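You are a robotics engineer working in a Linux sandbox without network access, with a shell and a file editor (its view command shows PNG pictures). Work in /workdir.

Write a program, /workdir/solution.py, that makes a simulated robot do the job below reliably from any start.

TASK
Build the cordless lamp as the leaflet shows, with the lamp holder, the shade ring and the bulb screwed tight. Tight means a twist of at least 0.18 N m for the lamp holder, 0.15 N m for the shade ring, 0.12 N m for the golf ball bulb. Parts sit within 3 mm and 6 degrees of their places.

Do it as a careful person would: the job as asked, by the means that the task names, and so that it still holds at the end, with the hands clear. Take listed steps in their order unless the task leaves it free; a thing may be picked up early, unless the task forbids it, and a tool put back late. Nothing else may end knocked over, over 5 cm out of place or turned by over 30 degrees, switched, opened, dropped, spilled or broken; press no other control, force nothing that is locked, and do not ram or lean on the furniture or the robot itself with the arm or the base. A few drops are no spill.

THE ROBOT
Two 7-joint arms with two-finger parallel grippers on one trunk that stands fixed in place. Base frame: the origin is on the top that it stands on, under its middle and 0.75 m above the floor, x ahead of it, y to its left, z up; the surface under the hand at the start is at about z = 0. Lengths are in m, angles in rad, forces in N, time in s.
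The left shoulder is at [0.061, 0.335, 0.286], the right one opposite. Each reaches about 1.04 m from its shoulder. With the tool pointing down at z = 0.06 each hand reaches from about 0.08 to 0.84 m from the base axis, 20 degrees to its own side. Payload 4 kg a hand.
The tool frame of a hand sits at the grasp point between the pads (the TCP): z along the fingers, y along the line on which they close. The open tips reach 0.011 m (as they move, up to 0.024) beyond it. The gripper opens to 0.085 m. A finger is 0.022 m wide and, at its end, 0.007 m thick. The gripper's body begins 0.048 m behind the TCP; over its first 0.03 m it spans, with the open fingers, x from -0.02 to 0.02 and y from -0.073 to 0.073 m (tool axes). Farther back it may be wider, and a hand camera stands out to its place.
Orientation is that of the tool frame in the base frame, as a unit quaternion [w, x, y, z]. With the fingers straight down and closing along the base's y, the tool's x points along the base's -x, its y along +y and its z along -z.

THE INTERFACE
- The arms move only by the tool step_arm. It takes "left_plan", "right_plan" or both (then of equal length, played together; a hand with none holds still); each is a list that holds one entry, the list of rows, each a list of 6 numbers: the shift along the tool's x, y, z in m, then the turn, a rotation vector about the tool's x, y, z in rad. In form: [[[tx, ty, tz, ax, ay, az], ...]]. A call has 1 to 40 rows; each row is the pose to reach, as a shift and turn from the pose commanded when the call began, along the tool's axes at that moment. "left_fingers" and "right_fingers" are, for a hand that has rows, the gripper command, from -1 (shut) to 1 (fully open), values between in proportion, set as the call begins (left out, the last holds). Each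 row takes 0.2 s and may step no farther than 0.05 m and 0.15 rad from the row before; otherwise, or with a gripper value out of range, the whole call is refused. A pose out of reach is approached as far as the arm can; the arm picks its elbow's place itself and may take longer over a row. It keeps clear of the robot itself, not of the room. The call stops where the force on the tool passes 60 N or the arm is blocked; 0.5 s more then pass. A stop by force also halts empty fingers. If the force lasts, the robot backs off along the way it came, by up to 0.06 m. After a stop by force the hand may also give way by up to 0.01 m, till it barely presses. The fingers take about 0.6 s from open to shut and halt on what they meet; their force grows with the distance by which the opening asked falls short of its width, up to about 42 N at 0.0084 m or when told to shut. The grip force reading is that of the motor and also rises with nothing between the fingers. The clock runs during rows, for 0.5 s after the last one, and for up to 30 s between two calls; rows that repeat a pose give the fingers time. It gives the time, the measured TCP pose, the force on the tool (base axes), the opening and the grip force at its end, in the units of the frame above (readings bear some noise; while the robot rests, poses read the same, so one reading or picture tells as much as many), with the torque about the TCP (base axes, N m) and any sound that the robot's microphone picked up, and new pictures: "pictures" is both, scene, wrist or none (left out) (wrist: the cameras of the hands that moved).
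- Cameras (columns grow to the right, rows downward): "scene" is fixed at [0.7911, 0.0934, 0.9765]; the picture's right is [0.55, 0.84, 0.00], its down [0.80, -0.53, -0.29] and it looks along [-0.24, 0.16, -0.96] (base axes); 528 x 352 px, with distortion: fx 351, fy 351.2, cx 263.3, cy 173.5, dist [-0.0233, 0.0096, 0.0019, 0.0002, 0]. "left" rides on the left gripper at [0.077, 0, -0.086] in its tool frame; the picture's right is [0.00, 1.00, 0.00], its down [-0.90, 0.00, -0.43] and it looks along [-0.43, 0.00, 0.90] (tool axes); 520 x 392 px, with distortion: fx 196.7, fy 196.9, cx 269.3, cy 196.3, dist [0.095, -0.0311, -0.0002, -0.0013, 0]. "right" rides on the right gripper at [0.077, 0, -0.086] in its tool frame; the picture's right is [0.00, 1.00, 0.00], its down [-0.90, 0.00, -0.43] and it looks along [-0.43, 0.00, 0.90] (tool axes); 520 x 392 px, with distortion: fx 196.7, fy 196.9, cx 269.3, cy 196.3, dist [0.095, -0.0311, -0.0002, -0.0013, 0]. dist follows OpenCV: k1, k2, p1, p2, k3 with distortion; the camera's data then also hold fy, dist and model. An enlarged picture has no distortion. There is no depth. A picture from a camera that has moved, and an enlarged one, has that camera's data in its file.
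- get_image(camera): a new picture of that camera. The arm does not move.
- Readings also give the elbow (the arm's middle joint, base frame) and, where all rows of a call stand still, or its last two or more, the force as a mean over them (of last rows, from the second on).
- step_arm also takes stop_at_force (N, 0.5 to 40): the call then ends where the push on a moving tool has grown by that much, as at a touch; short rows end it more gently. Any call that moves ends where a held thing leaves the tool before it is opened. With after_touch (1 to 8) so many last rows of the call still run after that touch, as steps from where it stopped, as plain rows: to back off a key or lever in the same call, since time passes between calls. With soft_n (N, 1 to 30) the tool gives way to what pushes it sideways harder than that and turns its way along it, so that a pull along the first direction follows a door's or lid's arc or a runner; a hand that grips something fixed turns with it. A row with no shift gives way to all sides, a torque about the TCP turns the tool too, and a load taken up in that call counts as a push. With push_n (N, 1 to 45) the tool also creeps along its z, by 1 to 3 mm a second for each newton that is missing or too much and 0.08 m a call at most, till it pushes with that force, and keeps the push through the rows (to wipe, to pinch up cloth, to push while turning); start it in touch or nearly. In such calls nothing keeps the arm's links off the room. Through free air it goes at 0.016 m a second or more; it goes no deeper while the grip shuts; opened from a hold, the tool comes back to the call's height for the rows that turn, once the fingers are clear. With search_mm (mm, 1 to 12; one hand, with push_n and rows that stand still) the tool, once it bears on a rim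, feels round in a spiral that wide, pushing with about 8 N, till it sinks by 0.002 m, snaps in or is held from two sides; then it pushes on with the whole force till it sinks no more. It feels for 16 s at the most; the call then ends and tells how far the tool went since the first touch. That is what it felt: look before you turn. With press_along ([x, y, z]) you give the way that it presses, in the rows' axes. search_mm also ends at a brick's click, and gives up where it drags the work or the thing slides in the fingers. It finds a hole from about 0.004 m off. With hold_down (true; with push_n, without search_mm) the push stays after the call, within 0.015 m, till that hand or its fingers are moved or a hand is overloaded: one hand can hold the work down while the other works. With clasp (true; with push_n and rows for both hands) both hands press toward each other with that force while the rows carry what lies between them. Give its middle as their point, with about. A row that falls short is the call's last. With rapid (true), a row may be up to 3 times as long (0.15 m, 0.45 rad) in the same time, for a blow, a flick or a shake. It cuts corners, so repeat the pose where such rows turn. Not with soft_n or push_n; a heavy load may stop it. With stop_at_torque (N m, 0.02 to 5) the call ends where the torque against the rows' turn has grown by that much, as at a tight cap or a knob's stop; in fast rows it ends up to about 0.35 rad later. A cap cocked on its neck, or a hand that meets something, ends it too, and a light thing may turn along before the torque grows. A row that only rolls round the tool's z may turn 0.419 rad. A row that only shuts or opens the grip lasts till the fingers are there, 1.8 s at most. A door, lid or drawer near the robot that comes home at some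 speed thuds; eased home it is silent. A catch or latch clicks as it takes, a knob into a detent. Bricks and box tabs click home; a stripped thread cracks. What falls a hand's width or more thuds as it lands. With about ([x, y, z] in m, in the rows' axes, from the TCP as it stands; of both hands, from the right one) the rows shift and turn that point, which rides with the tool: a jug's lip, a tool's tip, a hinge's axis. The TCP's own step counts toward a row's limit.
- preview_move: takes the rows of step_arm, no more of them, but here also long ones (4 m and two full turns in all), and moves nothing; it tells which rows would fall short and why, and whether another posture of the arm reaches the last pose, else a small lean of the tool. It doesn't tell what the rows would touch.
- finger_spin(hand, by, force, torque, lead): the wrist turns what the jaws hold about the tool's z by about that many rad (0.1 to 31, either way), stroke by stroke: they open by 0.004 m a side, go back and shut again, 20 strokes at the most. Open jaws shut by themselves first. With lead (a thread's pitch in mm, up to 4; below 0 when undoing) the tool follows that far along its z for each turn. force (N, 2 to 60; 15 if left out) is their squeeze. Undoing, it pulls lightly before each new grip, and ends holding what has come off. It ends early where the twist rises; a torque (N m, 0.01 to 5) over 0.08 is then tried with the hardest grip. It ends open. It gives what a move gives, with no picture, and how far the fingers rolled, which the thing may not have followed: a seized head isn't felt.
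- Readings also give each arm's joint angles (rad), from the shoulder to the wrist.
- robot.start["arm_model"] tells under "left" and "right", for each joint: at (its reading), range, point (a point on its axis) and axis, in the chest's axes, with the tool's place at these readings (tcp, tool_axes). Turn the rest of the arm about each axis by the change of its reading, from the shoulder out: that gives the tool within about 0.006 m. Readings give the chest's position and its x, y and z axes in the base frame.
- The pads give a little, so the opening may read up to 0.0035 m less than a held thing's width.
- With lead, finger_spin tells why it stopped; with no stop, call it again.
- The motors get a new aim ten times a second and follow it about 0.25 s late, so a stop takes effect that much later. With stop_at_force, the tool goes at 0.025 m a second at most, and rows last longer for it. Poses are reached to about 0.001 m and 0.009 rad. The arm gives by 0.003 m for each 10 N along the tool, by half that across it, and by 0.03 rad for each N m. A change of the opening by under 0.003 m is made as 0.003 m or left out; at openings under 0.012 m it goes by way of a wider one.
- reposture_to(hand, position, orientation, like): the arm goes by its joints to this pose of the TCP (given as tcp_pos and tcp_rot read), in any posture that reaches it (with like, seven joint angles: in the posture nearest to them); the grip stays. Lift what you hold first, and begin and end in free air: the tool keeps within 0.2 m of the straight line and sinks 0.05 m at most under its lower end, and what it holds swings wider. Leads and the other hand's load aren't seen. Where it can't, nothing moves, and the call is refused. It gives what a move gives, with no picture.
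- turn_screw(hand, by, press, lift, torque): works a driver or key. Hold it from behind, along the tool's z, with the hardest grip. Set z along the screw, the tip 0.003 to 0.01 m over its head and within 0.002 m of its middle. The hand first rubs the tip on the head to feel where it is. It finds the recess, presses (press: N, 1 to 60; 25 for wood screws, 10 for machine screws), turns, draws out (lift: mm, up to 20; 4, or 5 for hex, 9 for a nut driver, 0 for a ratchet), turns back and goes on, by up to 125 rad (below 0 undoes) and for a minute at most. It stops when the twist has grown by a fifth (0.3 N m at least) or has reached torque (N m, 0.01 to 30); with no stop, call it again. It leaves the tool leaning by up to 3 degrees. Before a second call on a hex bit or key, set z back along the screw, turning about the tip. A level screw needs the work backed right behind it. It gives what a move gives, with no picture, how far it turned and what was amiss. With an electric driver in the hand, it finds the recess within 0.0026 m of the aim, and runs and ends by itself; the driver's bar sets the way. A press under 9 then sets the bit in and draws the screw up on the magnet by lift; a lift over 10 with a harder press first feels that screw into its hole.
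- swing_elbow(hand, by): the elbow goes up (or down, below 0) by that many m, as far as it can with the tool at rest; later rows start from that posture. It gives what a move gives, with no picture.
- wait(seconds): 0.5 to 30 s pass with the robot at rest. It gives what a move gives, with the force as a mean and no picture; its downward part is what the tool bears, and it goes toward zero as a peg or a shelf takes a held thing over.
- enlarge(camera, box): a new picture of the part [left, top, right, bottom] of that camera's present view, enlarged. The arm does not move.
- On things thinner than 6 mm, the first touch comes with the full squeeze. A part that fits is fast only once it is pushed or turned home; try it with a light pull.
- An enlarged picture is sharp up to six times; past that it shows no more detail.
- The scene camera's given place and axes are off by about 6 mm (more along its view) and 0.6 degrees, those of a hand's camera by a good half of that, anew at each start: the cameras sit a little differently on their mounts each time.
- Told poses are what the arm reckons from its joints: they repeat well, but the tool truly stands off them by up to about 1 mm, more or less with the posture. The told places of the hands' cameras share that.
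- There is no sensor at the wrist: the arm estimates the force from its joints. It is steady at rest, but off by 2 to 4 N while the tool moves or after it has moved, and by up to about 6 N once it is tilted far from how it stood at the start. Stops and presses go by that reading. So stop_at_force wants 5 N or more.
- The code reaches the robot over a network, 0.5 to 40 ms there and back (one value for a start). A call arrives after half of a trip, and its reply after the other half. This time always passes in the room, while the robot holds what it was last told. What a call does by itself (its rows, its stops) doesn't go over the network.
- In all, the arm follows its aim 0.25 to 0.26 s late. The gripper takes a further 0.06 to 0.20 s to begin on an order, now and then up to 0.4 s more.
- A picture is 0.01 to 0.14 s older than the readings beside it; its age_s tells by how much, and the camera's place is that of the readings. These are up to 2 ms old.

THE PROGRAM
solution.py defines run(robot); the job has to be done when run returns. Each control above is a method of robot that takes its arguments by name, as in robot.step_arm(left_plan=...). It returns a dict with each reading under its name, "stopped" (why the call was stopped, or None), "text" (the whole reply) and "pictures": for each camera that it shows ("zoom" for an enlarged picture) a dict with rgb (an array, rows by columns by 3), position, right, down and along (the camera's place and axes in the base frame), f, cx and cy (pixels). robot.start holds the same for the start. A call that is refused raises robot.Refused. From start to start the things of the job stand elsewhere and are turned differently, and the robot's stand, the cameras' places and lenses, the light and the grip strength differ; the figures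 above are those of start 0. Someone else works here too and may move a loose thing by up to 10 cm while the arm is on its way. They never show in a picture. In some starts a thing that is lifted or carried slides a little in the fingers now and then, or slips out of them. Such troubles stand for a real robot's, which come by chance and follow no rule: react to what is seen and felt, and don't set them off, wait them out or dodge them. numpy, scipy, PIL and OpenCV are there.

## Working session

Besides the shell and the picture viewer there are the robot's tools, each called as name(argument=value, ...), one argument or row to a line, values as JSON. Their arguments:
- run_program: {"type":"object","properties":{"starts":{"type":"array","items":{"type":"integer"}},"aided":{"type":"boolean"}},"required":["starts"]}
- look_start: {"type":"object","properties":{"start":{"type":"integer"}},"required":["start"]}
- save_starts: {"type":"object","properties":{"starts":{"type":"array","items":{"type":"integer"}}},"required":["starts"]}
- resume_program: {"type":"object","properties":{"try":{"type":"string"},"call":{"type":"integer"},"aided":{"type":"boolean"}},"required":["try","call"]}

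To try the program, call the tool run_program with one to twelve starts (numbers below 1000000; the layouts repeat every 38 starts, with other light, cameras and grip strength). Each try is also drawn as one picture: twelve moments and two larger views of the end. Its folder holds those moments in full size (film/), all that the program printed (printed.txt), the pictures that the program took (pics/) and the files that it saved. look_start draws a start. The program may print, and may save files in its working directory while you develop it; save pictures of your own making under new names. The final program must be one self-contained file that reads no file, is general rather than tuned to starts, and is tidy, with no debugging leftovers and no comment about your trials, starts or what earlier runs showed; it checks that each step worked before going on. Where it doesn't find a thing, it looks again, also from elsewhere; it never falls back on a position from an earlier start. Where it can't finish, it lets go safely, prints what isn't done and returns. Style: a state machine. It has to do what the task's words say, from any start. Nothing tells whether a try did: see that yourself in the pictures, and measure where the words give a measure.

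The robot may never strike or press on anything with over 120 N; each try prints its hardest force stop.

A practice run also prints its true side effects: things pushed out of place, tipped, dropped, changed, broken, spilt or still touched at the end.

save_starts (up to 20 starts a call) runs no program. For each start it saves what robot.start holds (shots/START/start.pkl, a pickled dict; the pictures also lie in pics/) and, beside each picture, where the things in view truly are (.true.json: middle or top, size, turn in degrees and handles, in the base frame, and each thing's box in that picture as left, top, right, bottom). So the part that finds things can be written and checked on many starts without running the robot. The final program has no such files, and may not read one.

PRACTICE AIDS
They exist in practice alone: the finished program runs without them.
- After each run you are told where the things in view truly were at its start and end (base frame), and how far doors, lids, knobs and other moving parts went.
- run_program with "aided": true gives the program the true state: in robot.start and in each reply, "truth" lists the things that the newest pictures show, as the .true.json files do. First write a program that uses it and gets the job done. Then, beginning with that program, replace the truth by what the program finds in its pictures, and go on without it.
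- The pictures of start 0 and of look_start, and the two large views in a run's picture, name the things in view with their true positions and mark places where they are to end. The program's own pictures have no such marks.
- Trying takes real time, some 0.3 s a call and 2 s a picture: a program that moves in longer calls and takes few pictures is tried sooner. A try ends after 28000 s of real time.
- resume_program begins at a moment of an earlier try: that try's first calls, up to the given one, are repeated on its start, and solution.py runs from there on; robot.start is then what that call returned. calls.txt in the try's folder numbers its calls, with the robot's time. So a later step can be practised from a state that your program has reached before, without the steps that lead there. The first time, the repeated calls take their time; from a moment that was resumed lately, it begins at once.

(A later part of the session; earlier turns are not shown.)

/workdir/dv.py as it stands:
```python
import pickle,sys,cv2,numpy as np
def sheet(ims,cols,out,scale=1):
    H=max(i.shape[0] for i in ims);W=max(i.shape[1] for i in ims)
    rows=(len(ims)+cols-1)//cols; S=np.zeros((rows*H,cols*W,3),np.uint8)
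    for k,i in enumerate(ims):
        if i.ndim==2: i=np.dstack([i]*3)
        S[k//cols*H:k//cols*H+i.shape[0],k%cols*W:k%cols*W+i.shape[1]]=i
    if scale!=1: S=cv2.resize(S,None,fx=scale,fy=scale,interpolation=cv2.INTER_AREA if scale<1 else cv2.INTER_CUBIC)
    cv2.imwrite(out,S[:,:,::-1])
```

```bash
cd /workdir && cat src/p4.py
```

```text
# ----------------------------------------------------------------- the job

@dataclass(frozen=True)
class Step:
    """One picture of the leaflet. The heights are those of the part's lower end."""
    kind: Kind
    seat: float                     # where it belongs
    meets: float = 0.228            # where it first meets the lamp
    thread: float = 0.0             # how far it is screwed down
    pitch: float = 0.0
    twist: float = 0.0              # N m that count as tight
    reserve: float = 0.0            # N m more, to hold against the twist of later parts
    tilt: float = math.radians(50)  # of the hand; leaning, it passes the rod
    squeeze: float = 0.01           # how much narrower than the part the fingers are told to shut

    @property
    def lands(self):
        return self.seat + self.thread


STEPS = (
    Step(COLLAR, 0.020), Step(LARGE_BALL, 0.038), Step(SPACER, 0.090), Step(MEDIUM_BALL, 0.102),
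    Step(SPACER, 0.145), Step(SMALL_BALL, 0.157), Step(SLEEVE, 0.191),
    Step(HOLDER, 0.215, thread=0.006, pitch=0.0015, twist=0.18, reserve=0.16, tilt=0.0),
    Step(SHADE, 0.217, 0.240, tilt=0.0),
    Step(RING, 0.2527, 0.273, thread=0.006, pitch=0.002, twist=0.15, tilt=0.0),
    Step(BULB, 0.257, 0.273, thread=0.007, pitch=0.0028, twist=0.12, tilt=0.0, squeeze=0.006))
STROKE = 3.2        # rad that the wrist turns a part with one grip
NIP = 0.25          # and near its seat
TWIST_DOUBT = 0.05  # N m that the mean of three readings of the twist may be off
DRAG = 0.08         # rad that the shade turns along when ring and bulb are tightened
MEETING = np.array([0.59, 0.05, 0.46])  # where the hands meet when the left one does the work


class State(Enum):
    PARK = auto()
    FIND_LAMP = auto()
    CALIBRATE = auto()
    SURVEY = auto()
    FIND = auto()
    GRASP = auto()
    SET_DOWN = auto()
    REGRIP = auto()
    ALIGN = auto()
    LOWER = auto()
    SCREW = auto()
    CHECK = auto()
    RECOVER = auto()
    FINISH = auto()
    GIVE_UP = auto()
    END = auto()


class Job:
    """The state machine. Each state is the method of its name, and returns the next state."""
    MOST_VISITS = 9  # to one state during one step

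    def __init__(self, robot):
        self.robot = robot
        self.arms = [Arm(robot, side) for side in ("left", "right")]
        self.terrain = Terrain()
        self.axis = None      # the foot of the lamp's axis
        self.dot = None       # the touch dot, from the axis
        self.done = 0         # steps that are finished
        self.loose = []       # things on the table
        self.target = None    # the part to take next
        self.held = None      # the part in the hand, in the tool frame
        self.taken = None     # and how it sat there at first
        self.doubted = []     # places where a close look belied the first
        self.turned = 0.0     # rad that the part has been screwed on
        self.toppled = False  # whether parts may have fallen over
        self.searching = False
        self.visits = Counter()

    def run(self):
        state = State.PARK
        while state is not State.END:
            self.visits[self.done, state] += 1
            if self.visits[self.done, state] > self.MOST_VISITS:
                state = State.GIVE_UP
            try:
                state = getattr(self, state.name.lower())()
            except self.robot.Refused as refusal:
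                print("Refused:", refusal)
                state = State.END if state in (State.GIVE_UP, State.FINISH) else State.RECOVER

    # What is known

    @property
    def step(self):
        return STEPS[self.done]

    def on_lamp(self, kind, height):
        """A part on the lamp's axis. Its x points away from the touch dot, as a spoke does in the leaflet."""
        heading = 0.0 if self.dot is None else bearing(-self.dot) + DRAG
        return Thing(kind, spun(heading).shifted(level(self.axis, height)))

    def lamp(self):
        """The lamp as far as it is built."""
        if self.axis is None:
            return []
        dot = [] if self.dot is None else [posed(TOUCH_DOT, level(self.axis + self.dot, 0.023))]
        return [self.on_lamp(BASE, 0.0), self.on_lamp(ROD, BASE.height), *dot,
                *(self.on_lamp(step.kind, step.seat) for step in STEPS[:self.done])]

    def planner(self, *more, arm=None, but=None):
        """A planner that minds what is known and some more things, but one."""
        arm = arm or self.arm
        tubes = [(*each.chain.shoulder[:2], -1.0, 0.07, 0.36) for each in self.arms]
        if self.axis is not None:
            tubes += [(*each.pose.p[:2], -1.0, 0.12, 1.0) for each in self.arms if each is not arm]
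        tubes += [tube for thing in [*self.lamp(), *self.loose, *more] if thing is not but for tube in columns(thing)]
        return Planner(arm.chain, self.terrain, tubes)

    def likeliest(self, things):
        """The thing among these that is most likely the next part."""
        def belief(thing):
            return thing.score * 0.9 ** sum(span(thing.middle, place) < 0.01 for place in self.doubted)

        return max((thing for thing in things if thing.kind is self.step.kind and belief(thing) > 0.5),
                   key=belief, default=None)

    def carried(self):
        """The held part in the base frame."""
        return Thing(self.held.kind, self.arm.pose @ self.held.pose)

    def present_grip(self):
        return Grip(self.held.pose.inverse, self.arm.gauge)

    def holding(self):
        return self.held is not None and self.arm.gripping()

    def placement(self, planner, grip):
        step = self.step
        return planner.placement(self.on_lamp(step.kind, step.lands), grip, step.meets + 0.015 - step.lands)

    def plan_grasp(self, thing, to_fit=True):
        """A grasp with which the part can be fitted, or one that will do to move it."""
        planner = self.planner(thing) if abs(thing.axis[2]) > 0.7 else self.planner(but=thing)
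        downward = angle_between(thing.axis, UP) * np.array([1, -1])
        if not to_fit:
            return planner.grasp(thing, downward, lambda grip: 0.0)
        if thing.kind is BULB:
            return planner.grasp(thing, downward, lambda grip: 0.0 if grip.passable else -np.inf)
        return planner.grasp(thing, [self.step.tilt], lambda grip: self.placement(planner, grip).merit)

    # Moving

    def travel(self, goal, arm=None, beside=()):
        """Goes to a pose through free air. True if it got there."""
        arm = arm or self.arm
        if goal is None:
            return False
        planner, shape = self.planner(*beside, arm=arm), hand_shape(round(max(arm.width, 0.0), 3))
        if self.held is not None and arm is self.arm:
            shape = np.vstack([shape, load_shape(self.held)])
        for _ in range(2):
            if arm.pose.near(goal):
                break
            way = (planner.route(arm.pose, arm.q, goal, shape, 0.025)
                   or planner.route(arm.pose, arm.q, goal, shape, 0.006))
            if way is None:
                return False
            arm.aim = arm.pose
            if not arm.follow(way, settle=1) and arm.stopped:
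                return False
            arm.straighten()
        return arm.pose.near(goal)

    def take(self, thing, width):
        """Closes the fingers on a thing. True if it is there."""
        if self.arm.close_on(width, self.step.squeeze):
            self.held = self.taken = Thing(thing.kind, self.arm.pose.inverse @ thing.pose)
        return self.arm.gripping()

    def let_go(self):
        """Opens the fingers a little and draws the hand straight up."""
        self.arm.grip(self.arm.gauge + (0.02 if self.step.kind is SHADE else 0.008), 3)
        self.held = None
        self.arm.follow([self.arm.aim.shifted(UP * 0.04)], 0.012)

    def rest(self, arm):
        """Folds an arm over its own foot."""
        heading = math.copysign(0.3, arm.chain.shoulder[1])
        place = level(arm.chain.shoulder, 0.45) + 0.2 * turn(UP * heading)[:, 0]
        return self.travel(Pose(place, tool_axes(heading)), arm)

    # Looking

    def view_from_above(self, spot):
        slants = (0.0, 0.15, -0.15, 0.3, -0.3, 0.45, -0.45, 0.6)
        goal = self.planner().viewpoint(self.arm.mount, level(spot, 0.0), 0.48, slants)
        return self.travel(goal) and self.arm.grip(FULL_OPEN, 1)

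    def scan(self, spot, half, aside=0.0):
        """Looks at the table round a spot, and notes what stands there now."""
        if not self.view_from_above(spot + aside):
            return
        view = self.arm.look(level(spot, 0.01), half)
        outside = [thing for thing in self.loose if not view.holds(view.project(thing.cloud()), -3).all()]
        known = self.lamp() + outside
        parts = recognise(view, list(dict.fromkeys(step.kind for step in STEPS[self.done:])), known, self.toppled)
        self.terrain.paint(view, known + parts, sharp=True)
        self.terrain.paint(self.arm.look(), known + parts, sharp=False)
        others = clutter(view, known + parts)
        half_hidden = [thing for thing in self.loose if thing.score and any(overlap(thing, other) for other in others)]
        self.loose = apart([self.grounded(part, view) for part in parts] + outside + half_hidden + others)

    def grounded(self, thing, view):
        """Moves a thing along the line of sight till it rests on the table or the tray."""
        ray = thing.middle - view.frame.p
        drop = self.terrain.height(thing.middle) - thing.cloud()[:, 2].min()
        return Thing(thing.kind, thing.pose.shifted(ray * drop / ray[2]), thing.score)

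    def measure(self, thing, reach, rise=0.0002, lean=0.002):
        """A close look at a thing that should be within reach of its expected place."""
        view = self.arm.look(thing.middle, max(thing.kind.radius, thing.kind.height / 2, 0.014) + reach + 0.008)
        return best_fit([thing], view, reach, rise, lean), view

    def centre_on(self, part):
        """Takes the lamp's axis from a look at a part on it. True if the part is there."""
        seen, _ = self.measure(part, 0.012)
        if seen.score > 0.45:
            self.axis = level(seen.middle, 0.0)
        return seen.score > 0.45

    def find_dot(self):
        """Looks down past the stem for the touch dot, first on the side where it was."""
        for angle in (0.0, 2.1, -2.1):
            base = self.on_lamp(BASE, 0.0)
            if self.view_from_above((base.pose @ spun(angle)).to_base(np.array([-0.09, 0.0, 0.0]))):
                brightness, dot = darkest_dot(self.arm.look(base.middle, BASE.radius + 0.01), base)
                if brightness < 0.85:
                    self.dot = dot
                    return

    def lamp_top(self):
        """The part of the lamp that the next part is fitted over."""
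        for step in STEPS[:self.done]:
            if step.kind is HOLDER:
                return self.on_lamp(HOLDER_TOP, step.seat + HOLDER.height - HOLDER_TOP.height)
        return self.on_lamp(ROD_TIP, BASE.height + ROD.height - ROD_TIP.height)

    def sight(self, heading, tilt):
        """Measures where the lamp's axis is, looking past the held part; if it isn't there, far round."""
        axes, ray = tool_axes(heading, tilt), tool_axes(heading, 0.6 * tilt)[:, 2]
        shape = np.vstack([hand_shape(self.arm.gauge), load_shape(self.held)])
        lowest = ((shape[:, :3] - self.arm.mount.p) @ axes[2] - shape[:, 3]).min()
        height = max(thing.cloud()[:, 2].max() for thing in self.lamp()) + 0.02 - lowest
        believed = self.axis
        for wide in (False, True, False):
            top = self.lamp_top()
            camera = top.middle + ray * (height - top.middle[2]) / ray[2]
            if not self.travel(Pose(camera - axes @ self.arm.mount.p, axes)):
                break
            broadest = max(self.lamp(), key=lambda thing: thing.kind.radius)
            seen, _ = self.measure(broadest, 0.11) if wide else self.measure(top, 0.012)
            if seen.score > 0.42:
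                self.axis = level(seen.middle, 0.0)
                if not wide:
                    return True
        self.axis = believed
        return False

    def inspect(self):
        """Measures how the part sits in the fingers. False if it isn't there."""
        if not self.holding():
            return False
        arm, kind = self.arm, self.held.kind
        view = arm.look(self.carried().middle, max(kind.radius, kind.height / 2) + 0.012)
        pads = Pose(UP * (tip_reach(arm.gauge) - 0.009), np.eye(3))
        guesses = [Thing(kind, arm.pose @ pads @ Pose(np.zeros(3), turn([0.0, angle, 0.0]))
                         @ pads.inverse @ self.held.pose) for angle in (0.0, -0.15, 0.15, -0.35, 0.35)]
        seen = best_fit(guesses, view, 0.008, 0.0012, 0.03, 0.12)
        if kind is SHADE:
            seen = spoked(seen, view)
        if seen.score > 0.35:
            # One picture tells little of depth, but a part that slides in the fingers goes straight down.
            ray = unit(seen.middle - view.frame.p)
            off = (arm.pose.to_base(self.taken.middle) - seen.middle)[:2] @ ray[:2] / (ray[:2] @ ray[:2] + 0.15)
            pose = seen.pose.shifted(ray * np.clip(off, -0.003, 0.003))
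            self.held = Thing(kind, arm.pose.inverse @ pose, seen.score)
        return True

    # The states

    def park(self):
        if not all(self.rest(arm) for arm in self.arms):
            return State.PARK
        return State.FIND_LAMP

    def find_lamp(self):
        """The lamp stands between the trays; the nearer arm does the work."""
        picture = self.robot.get_image(camera="scene")["pictures"]["scene"]
        scene = View(picture, camera_frame(picture))
        green = np.argwhere(widen(scene.green, -3))[:, ::-1]
        middle = scene.on_level(green if len(green) else scene.size / 2, 0.0).mean(0)
        for shift in [np.zeros(3)] + [0.3 * way for way in around(6, math.pi / 2)]:
            arm = min(self.arms, key=lambda arm: span(arm.chain.shoulder, middle + shift))
            if arm is not self.arm and not self.rest(self.arm):
                continue
            self.arm = arm
            if self.view_from_above(middle + shift):
                view = arm.look()
                for base in recognise(view, [BASE]):
                    base, close = self.measure(self.grounded(base, view), 0.02, rise=0.01)
                    if base.score > 0.6:
                        self.axis = level(self.grounded(base, close).middle, 0.0)
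                        return State.CALIBRATE
        return State.FIND_LAMP

    def calibrate(self):
        """Finds how the hand's camera sits by looking at the lamp from several sides."""
        arm, sightings, dots = self.arm, [], []
        base, tip = self.on_lamp(BASE, 0.0), self.lamp_top()
        outward = bearing(self.axis - arm.chain.shoulder) + 0.3 * math.sin(self.visits[0, State.CALIBRATE] - 1)
        arm.mount_error = spun(0.0)
        for heading, tilt, aside in ((1.9, 0.0, 0.0), (1.3, 0.87, 0.0), (0.0, 0.0, 0.09),
                                     (0.0, 0.0, -0.09), (-1.3, 0.87, 0.0), (-1.9, 0.0, 0.0)):
            axes = tool_axes(outward + heading, tilt)
            if not self.travel(Pose(tip.middle + UP * 0.08 + axes @ [0.0, aside, -0.011], axes)):
                continue
            seen, view = self.measure(tip, 0.02)
            if seen.score > 0.45:
                sightings.append((view.frame, seen.at(ROD_TIP.height), tip.at(ROD_TIP.height)[2]))
            if tilt == 0:
                seen, view = self.measure(base, 0.02, rise=0.01)
                if seen.score > 0.6:
                    sightings.append((view.frame, seen.at(0.014), 0.014))
                    dots.append(darkest_dot(view, seen))
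        found = mount_error(sightings)
        if found is None:
            return State.FIND_LAMP
        arm.mount_error, self.axis = found
        self.dot = min(dots, key=lambda dot: dot[0])[1] if dots else None
        self.scan(self.axis, 0.19)
        return State.SURVEY

    def survey(self):
        """Looks over the table, piece by piece."""
        while (spot := self.terrain.next_pending(self.searching)) is not None:
            self.scan(spot, 0.19)
            if self.searching and self.likeliest(self.loose):
                break
        return State.FIND

    def find(self):
        """Looks afresh for the next part where it was last seen, each time from another side."""
        known = self.likeliest(self.loose)
        if known is None:
            if self.visits[self.done, State.SURVEY] > 2:
                return State.GIVE_UP
            self.terrain.pending = self.terrain.within(self.axis, 0.55)
            self.searching = self.toppled = True
            return State.SURVEY
        earlier = self.visits[self.done, State.FIND] - 1
        self.scan(known.middle, 0.15, 0.05 * min(earlier, 1) * turn(UP * 2.4 * earlier)[:, 0])
        self.target = self.likeliest(thing for thing in self.loose if span(thing.middle, known.middle) < 0.05)
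        return State.GRASP if self.target else State.FIND

    def grasp(self):
        """Hovers over the part, measures it once more, and takes it."""
        arm, target, kind = self.arm, self.target, self.target.kind
        plan, onward = self.plan_grasp(target), State.ALIGN
        if not plan:
            plan, onward = self.plan_grasp(target, to_fit=False), State.SET_DOWN
        if not plan or not self.travel(plan.pose.shifted(UP * Planner.HOVER)):
            return State.FIND
        arm.grip(plan.opening, 2)
        upright = target.axis[2] > 0.98 and kind not in BALLS
        seen, _ = self.measure(posed(kind, target.middle) if upright else target, 0.01, 0.0004,
                               0.003 if upright else 0.1)
        if seen.score < 0.45 - 0.02 * len(self.doubted) or span(seen.middle, target.middle) > 0.007:
            self.doubted.append(target.middle)
            self.toppled = True
            return State.FIND
        if angle_between(target.axis, seen.axis) > 0.3:
            target.pose = seen.pose
            return State.GRASP
        correction = swing(target.axis, seen.axis)
        pose = Pose(seen.middle + correction @ (plan.pose.p - target.middle), correction @ plan.pose.R)
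        arm.aim = arm.pose
        if not (arm.follow([pose.shifted(UP * Planner.HOVER)]) and arm.feel_to(pose.shifted(UP * 0.01), 0.005)
                and arm.feel_to(pose, 0.0025)):
            arm.follow([pose.shifted(UP * Planner.HOVER)], 0.012)
            return State.FIND
        if kind.two_way and seen.axis @ arm.pose.R[:, 2] > 0:
            seen = posed(kind, seen.middle, -seen.axis)
        if not self.take(seen, plan.width):
            self.let_go()
            return State.FIND
        self.loose = [thing for thing in self.loose if thing is not target]
        arm.follow([arm.aim.shifted(UP * 0.035)], 0.007, settle=1)
        return onward if self.inspect() else State.RECOVER

    def put_down(self, suits):
        """Puts the held part on a free spot of the table where it suits."""
        kind, planner = self.held.kind, self.planner()
        axes = [UP] * (kind is not BULB) + around(8, math.pi / 2) * (kind is not SHADE)
        for spot, axis in sorted(product(planner.free_spots(kind, self.arm.pose.p)[:20:2], axes),
                                 key=lambda choice: choice[1][2] < 0.5):
            thing = resting(kind, spot, axis)
            plan = planner.placement(thing, self.present_grip(), planner.HOVER)
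            if plan and suits(thing) and self.travel(plan.pose.shifted(UP * 0.02)):
                self.arm.feel_to(plan.pose.shifted(UP * -0.002), 0.0015)
                self.let_go()
                thing.score = 1.0
                self.loose.append(thing)
                return True
            if not self.holding():
                break
        return False

    def set_down(self):
        """Moves a part that can't be fitted from this grip to where it can be taken anew."""
        for least in (1.0, -np.inf):
            if self.put_down(lambda thing: self.plan_grasp(thing).merit > least):
                return State.FIND
            if not self.holding():
                return State.RECOVER
        return State.GIVE_UP

    def regrip(self):
        """The other hand holds the bulb by its cap while this one moves round to the globe's top."""
        arm, grip = self.arm, self.present_grip().pose
        helper, side = self.arms[arm is self.arms[0]], np.sign(arm.chain.shoulder[1])
        meeting = posed(BULB, MEETING * [1, side, 1], [0.25, side, 0.0]).pose @ spun(-0.5 * side)
        crossed = meeting @ spun(-side * math.pi / 2)
        waiting = crossed.shifted(-0.15 * crossed.R[:, 2])
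        there = self.travel(meeting @ spun(-bearing(grip.R[:, 2])) @ grip)
        arm.straighten(0.03)
        if there and self.travel(waiting, helper) and helper.grip(0.045, 2) and self.inspect():
            bulb = self.carried()
            cap = Pose(bulb.at(0.011 - tip_reach(CAP_WIDTH)), swing(crossed.R[:, 2], bulb.axis) @ crossed.R)
            top = Pose(bulb.at(next(grips(BULB, 0.0)).pose.p[2]), swing(arm.pose.R[:, 2], -bulb.axis) @ arm.pose.R)
            clear = cap.shifted(-0.03 * bulb.axis)
            if helper.follow([clear], 0.02) and helper.feel_to(cap, 0.004) and helper.close_on(CAP_WIDTH, 0.006):
                arm.grip(BULB.width + 0.016, 3)
                arm.follow([top], settle=2)
                self.take(bulb, BULB.width)
            helper.grip(0.045, 3)
            helper.follow([clear, waiting], 0.015)
        self.rest(helper)
        return State.ALIGN if self.inspect() else State.RECOVER

    def align(self):
        """Brings the part over the lamp, with its axis on the lamp's."""
        arm, step, grip = self.arm, self.step, self.present_grip()
        if step.kind is BULB and (abs(grip.tilt) > 0.35 or not grip.passable):
            return State.REGRIP if grip.passable else State.SET_DOWN
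        plan = self.placement(self.planner(), grip)
        if not plan:
            return State.SET_DOWN
        aside = 0.3 * math.sin(2.4 * (self.visits[self.done, State.ALIGN] - 1))
        if not (self.sight(bearing(plan.pose.R[:, 0]) + aside, max(grip.tilt, 0.0))
                and self.travel(self.coaxial(plan.pose, step.meets + 0.015))):
            return State.ALIGN if self.holding() else State.RECOVER
        for _ in range(3):
            if not self.inspect():
                return State.RECOVER
            goal = self.coaxial(arm.pose, step.meets + 0.008)
            settled = span(goal.p, arm.pose.p) < 0.002 and angle_between(self.carried().axis, UP) < 0.04
            arm.aim = arm.pose
            arm.follow([goal], 0.005, settle=1)
            if settled:
                break
        return State.LOWER

    def coaxial(self, pose, height):
        """The tool pose next to this one that holds the part upright at a height on the lamp's axis."""
        axes = swing(pose.R @ self.held.axis, UP) @ pose.R
        if self.held.kind is SHADE:
            spokes_off = bearing(self.on_lamp(SHADE, height).pose.R[:, 0]) - bearing(axes @ self.held.pose.R[:, 0])
            axes = turn(UP * np.clip(wrap(3 * spokes_off) / 3, -0.15, 0.15)) @ axes
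        return Pose(level(self.axis, height) - axes @ self.held.pose.p, axes)

    def lower(self):
        """Threads the part on and takes it down till it rests."""
        arm, step = self.arm, self.step
        start = arm.aim
        again = State.ALIGN if self.visits[self.done, State.LOWER] % 3 else State.SET_DOWN

        def at(height, aside=0.0):
            return start.shifted(aside + UP * (height - step.meets - 0.008))

        def height():
            return self.carried().pose.p[2]

        entered = max(step.meets - 0.008, step.lands + 0.002)
        for aside in [np.zeros(3)] + [0.0015 * way for way in around(6, math.pi / 2)]:
            arm.follow([at(step.meets + 0.004, aside)], 0.004)
            if arm.feel_to(at(entered, aside), 0.0015) or not self.holding():
                break
            arm.follow([at(step.meets + 0.004, aside)], 0.004)
        else:
            arm.follow([at(step.meets + 0.015)], 0.01)
            return again
        for _ in range(4):
            if not self.holding() or height() < step.lands + 0.006:
                break
            arm.feel_to(at(step.lands + 0.004, aside / 2), 0.005)
        if not self.holding():
            return State.RECOVER
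        arm.feel_to(at(step.lands - 0.003, aside / 2), 0.001)
        if height() > step.lands + (0.012 if step.tilt else 0.004):
            arm.follow([at(step.meets + 0.015)], 0.01)
            return again
        self.let_go()
        self.turned = 0.0
        return State.SCREW if step.thread else State.CHECK

    def screw(self):
        """Turns the part on in long strokes, and near its seat in short ones till it is tight."""
        arm, step, kind = self.arm, self.step, self.step.kind
        full, tight = 2 * math.pi * step.thread / step.pitch, step.twist + TWIST_DOUBT
        grip = spun(bearing(self.axis - arm.chain.shoulder) + STROKE / 2) @ next(grips(kind, 0.0)).pose

        def height(turned):
            return step.lands - step.thread * min(turned / full, 1.0)

        part = self.on_lamp(kind, height(self.turned))
        if not self.travel(grip.shifted(part.pose.p + UP * 0.05), beside=[part]):
            return State.SCREW
        arm.grip(kind.width + 0.012, 2)
        seen = self.centre_on(part)
        pose = grip.shifted(level(self.axis, height(self.turned)))
        arm.aim = arm.pose
        going = arm.follow([pose.shifted(UP * 0.05)]) and arm.feel_to(pose, 0.004)
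        wrist, twist, readings = 0.0, 0.0, []
        while going and twist < tight + step.reserve and len(readings) < 8:
            angle = float(np.clip(full - NIP - self.turned, NIP, STROKE))
            if wrist + angle > STROKE + NIP:
                arm.roll(-wrist, 0.4)
                wrist = 0.0
            if not arm.close_on(kind.width, step.squeeze):
                break
            sink = height(self.turned) - height(self.turned + angle)
            reading = self.stroke(angle, sink, 0.001 * min(len(readings), 4))
            wrist, self.turned = wrist + angle, self.turned + angle
            if self.turned > full - NIP / 2:
                readings.append(reading)
            if len(readings) >= 3:
                twist = max(twist, np.mean(readings[-3:]))
        self.let_go()
        self.centre_on(self.on_lamp(kind, step.seat))
        if twist >= tight:
            return State.CHECK
        return State.SCREW if seen or self.turned else State.FIND

    def stroke(self, angle, sink, push):
        """One turn of the wrist. Gives the twist at its end: what falls away as the fingers open.

        The push keeps the base from turning on the table.
        """
        arm = self.arm
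        arm.roll(angle, 0.4 if angle > 2 * NIP else 0.1, sink + push)
        loaded = arm.moment[2]
        arm.grip(arm.gauge + 0.008, 3)
        twist = loaded - arm.moment[2]
        if push:
            arm.follow([arm.aim.shifted(UP * push)])
        return twist

    def check(self):
        """Looks whether the part is at its place: seen at a slant, a wrong height shows as a shift."""
        step = self.step
        part = self.on_lamp(step.kind, step.seat)
        for slants in ((0.6, 0.45), (-0.45, -0.3), (0.3, 0.15)):
            distance = max(0.26, 0.4 - step.seat)
            if self.travel(self.planner(part).viewpoint(self.arm.mount, part.middle, distance, slants), beside=[part]):
                seen, _ = self.measure(part, 0.008)
                if seen.score > 0.35 and span(seen.middle, self.axis) < 0.0035:
                    self.done += 1
                    self.doubted, self.toppled, self.turned = [], False, 0.0
                    if step.kind is HOLDER:
                        self.find_dot()
                    return State.FIND if self.done < len(STEPS) else State.FINISH
        self.toppled = True
        return State.FIND

    def recover(self):
        """After a part has left the fingers: it is either on the lamp or somewhere on the table."""
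        if self.axis is None:
            return State.PARK
        if self.holding():
            return State.ALIGN
        lost_at = self.carried().middle if self.held else self.arm.pose.p
        self.let_go()
        self.toppled = True
        if span(lost_at, self.axis) < 0.02:
            return State.SCREW if self.step.thread else State.CHECK
        self.scan(lost_at, 0.19)
        return State.FIND

    def finish(self):
        self.rest(self.arm)
        print("The lamp is built.")
        return State.END

    def give_up(self):
        print("Not done:", ", ".join(step.kind.name for step in STEPS[self.done:]))
        if self.holding() and not self.put_down(lambda thing: True):
            self.arm.feel_to(self.arm.pose.shifted(UP * -self.carried().cloud()[:, 2].min()), 0.005)
            self.let_go()
        self.rest(self.arm)
        return State.END


def run(robot):
    Job(robot).run()
```

```bash
cd /workdir && ls runs/027_start54 runs/027_start54/pics | tail -50; tail -60 runs/027_start54/calls.txt | cut -c1-160; cat vd.py; cat mk.sh
```

```text
388_zoom.json
388_zoom.png
390_zoom.json
390_zoom.png
399_zoom.json
399_zoom.png
402_zoom.json
402_zoom.png
403_right.json
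403_right.png
407_zoom.json
407_zoom.png
414_zoom.json
414_zoom.png
416_zoom.json
416_zoom.png
418_zoom.json
418_zoom.png
428_zoom.json
428_zoom.png
469_zoom.json
469_zoom.png
471_zoom.json
471_zoom.png
474_zoom.json
474_zoom.png
475_right.json
475_right.png
478_zoom.json
478_zoom.png
485_zoom.json
485_zoom.png
487_zoom.json
487_zoom.png
488_zoom.json
488_zoom.png
489_zoom.json
489_zoom.png
490_zoom.json
490_zoom.png
491_zoom.json
491_zoom.png
492_zoom.json
492_zoom.png
493_zoom.json
493_zoom.png
494_zoom.json
494_zoom.png
495_zoom.json
495_zoom.png
393 772.5 s step_arm
394 775.6 s step_arm
395 776.9 s step_arm
396 780.0 s step_arm
397 781.5 s step_arm
398 784.6 s step_arm
399 785.9 s step_arm
400 789.0 s step_arm
401 790.7 s step_arm
402 793.8 s step_arm
403 795.1 s step_arm
404 798.2 s step_arm
405 799.7 s step_arm
406 802.3 s step_arm
407 803.6 s step_arm
408 805.3 s step_arm
409 806.4 s step_arm
410 807.7 s step_arm
411 809.2 s step_arm
412 810.3 s step_arm
413 811.6 s step_arm
414 812.3 s step_arm
415 814.0 s step_arm
416 815.1 s step_arm
417 816.6 s step_arm
418 817.3 s step_arm
419 818.4 s step_arm
420 819.7 s step_arm
421 819.7 s enlarge
422 827.5 s step_arm
423 827.5 s enlarge
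424 832.5 s step_arm
425 833.6 s step_arm
426 833.6 s enlarge
427 834.7 s get_image
428 838.4 s step_arm
429 839.7 s step_arm
430 839.7 s enlarge
431 840.5 s step_arm
432 842.8 s step_arm
433 844.1 s step_arm
434 846.1 s step_arm
435 847.8 s step_arm
436 847.8 s enlarge
437 852.6 s step_arm
438 852.7 s enlarge
439 852.9 s enlarge
440 853.1 s enlarge
441 853.3 s enlarge
442 853.5 s enlarge
443 853.7 s enlarge
444 853.9 s enlarge
445 854.1 s enlarge
446 854.3 s enlarge
447 859.5 s step_arm
448 863.0 s step_arm
449 864.3 s step_arm
450 865.6 s step_arm
451 872.2 s step_arm
452 874.7 s step_arm
exec(''.join(open(f'src/p{i}.py').read() for i in range(5)))
from dv import *
import json,glob,time
np.set_printoptions(precision=2,suppress=True,linewidth=200)
KINDS={'foot collar':COLLAR,'large crystal ball':LARGE_BALL,'medium crystal ball':MEDIUM_BALL,'small crystal ball':SMALL_BALL,'spacer':SPACER,'neck sleeve':SLEEVE,'lamp holder':HOLDER,'shade ring':RING,'golf ball bulb':BULB,'drum shade':SHADE,'lamp base':BASE}
def told(pic): return Pose(np.array(pic['position']),np.column_stack([pic['right'],pic['down'],pic['along']]))
def mk(pic): return View(pic,told(pic))
def draw(view,things,k=1,im=None):
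    im=cv2.resize(view.rgb,None,fx=k,fy=k,interpolation=cv2.INTER_CUBIC) if im is None else im
    for t in things:
        P,n,w=edges_of(t,view)
        for u,ww in zip(view.project(P),w):
            cv2.circle(im,tuple(int(round(v)) for v in (u+.5)*k-.5),1 if k>1 else 0,(255,0,0) if ww>.6 else (0,0,255),-1)
        u=view.project(t.middle)*k
        cv2.putText(im,f'{t.kind.name[:9]} {t.score:.2f}',(int(np.clip(u[0]-30,0,im.shape[1]-110)),int(np.clip(u[1]-t.kind.radius/view.pixel_size(t.middle)*k-4,12,im.shape[0]))),0,0.45,(255,255,0),1)
    return im
import pickle,sys
BYNAME={k.name:k for k in [*KINDS.values(),ROD_TIP,HOLDER_TOP,ROD,TOUCH_DOT]}
def thing(p):
    if p is None: return None
    k=BYNAME.get(p[0]) or tube('peg',p[4]*2000,24); return Thing(k,Pose(p[1],p[2]),p[3])
def load(run): return pickle.load(open(f'runs/{run}/dev.pkl','rb'))
def restore(D,i):
    class R: pass
    r=R(); r.start=dict(D['start']); r.start['pictures']=pickle.load(open('shots/0/start.pkl','rb'))['pictures']
    j=Job(r); s=D['snap'][i]
    j.axis,j.dot,j.done=s['axis'],s['dot'],s['done']; j.arm=j.arms[s['side']=='right']; a=j.arm
    a.mount_error=Pose(*s['err']); a.mount=Pose(*s['mount']); a.q=s['q']; a.pose=a.aim=Pose(*s['pose'])
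    j.loose=[thing(p) for p in s['loose']]; j.held=j.taken=thing(s['held']); a.gauge=a.width=s.get('width',0); o=j.arms[s['side']!='right']; o.pose=Pose(o.chain.shoulder*[1,1.17,1]+[.19,0,.16],np.eye(3))
    if s['target']: j.target=next((t for t in j.loose if np.allclose(t.pose.p,s['target'][1])),thing(s['target']))
    j.terrain.labels=cv2.imdecode(s['labels'],0); j.terrain.scanned=cv2.imdecode(s['scanned'],0)>0; j.terrain.rebuild()
    return j
def review(r):
    rgb=cv2.imdecode(r['png'],1); return View(dict(rgb=rgb,f=r['f'][0],fy=r['f'][1],cx=r['c'][0],cy=r['c'][1]),Pose(*r['frame']))
def mapim(j,extra=()):
    t=j.terrain
    im=np.array([[0,0,0],[200,150,90],[60,160,80],[120,120,200]],np.uint8)[t.labels]; im[~t.scanned]//=2; im[t.layers[0][1]<0]=(90,0,0); im[t.layers[2][1]<0]=(255,255,0)
    im=cv2.resize(im,None,fx=2,fy=2,interpolation=0)
    for x,y,a,b,top in j.planner().tubes:
        c=(np.array([x,y])-t.CORNER)/t.CELL*2; cv2.circle(im,(int(c[1]),int(c[0])),int(b/t.CELL*2),(255,255,255),1)
    ys,xs=np.nonzero(t.table); return np.ascontiguousarray(im[max(ys.min()*2-60,0):ys.max()*2+60,max(xs.min()*2-60,0):xs.max()*2+60][::-1,::-1])
def ov(run,out='v/a.png',lo=0,hi=9999,tag='',cols=4,scale=1.0):
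    fs=[f for f in sorted(glob.glob(f'runs/{run}/o*{tag}.jpg')) if lo<=int(f.split('/o')[-1][:4])<=hi]
    sheet([cv2.imread(f)[...,::-1] for f in fs],cols,out,scale)
def pic(run,name):
    d=json.load(open(f'runs/{run}/pics/{name}.json')); d=d.get('camera',d); d['rgb']=cv2.imread(f'runs/{run}/pics/{name}.png')[...,::-1].copy(); return d
#!/bin/sh
# mk.sh [stop_after]: development build; mk.sh final: plain build
cd /workdir
cat src/p0.py src/p1.py src/p2.py src/p3.py src/p4.py > solution.py
if [ "$1" != final ]; then cat dev.py >> solution.py; echo "STOP_AFTER = ${1:-99}" >> solution.py; fi
python3 -m py_compile solution.py && wc -l solution.py
```

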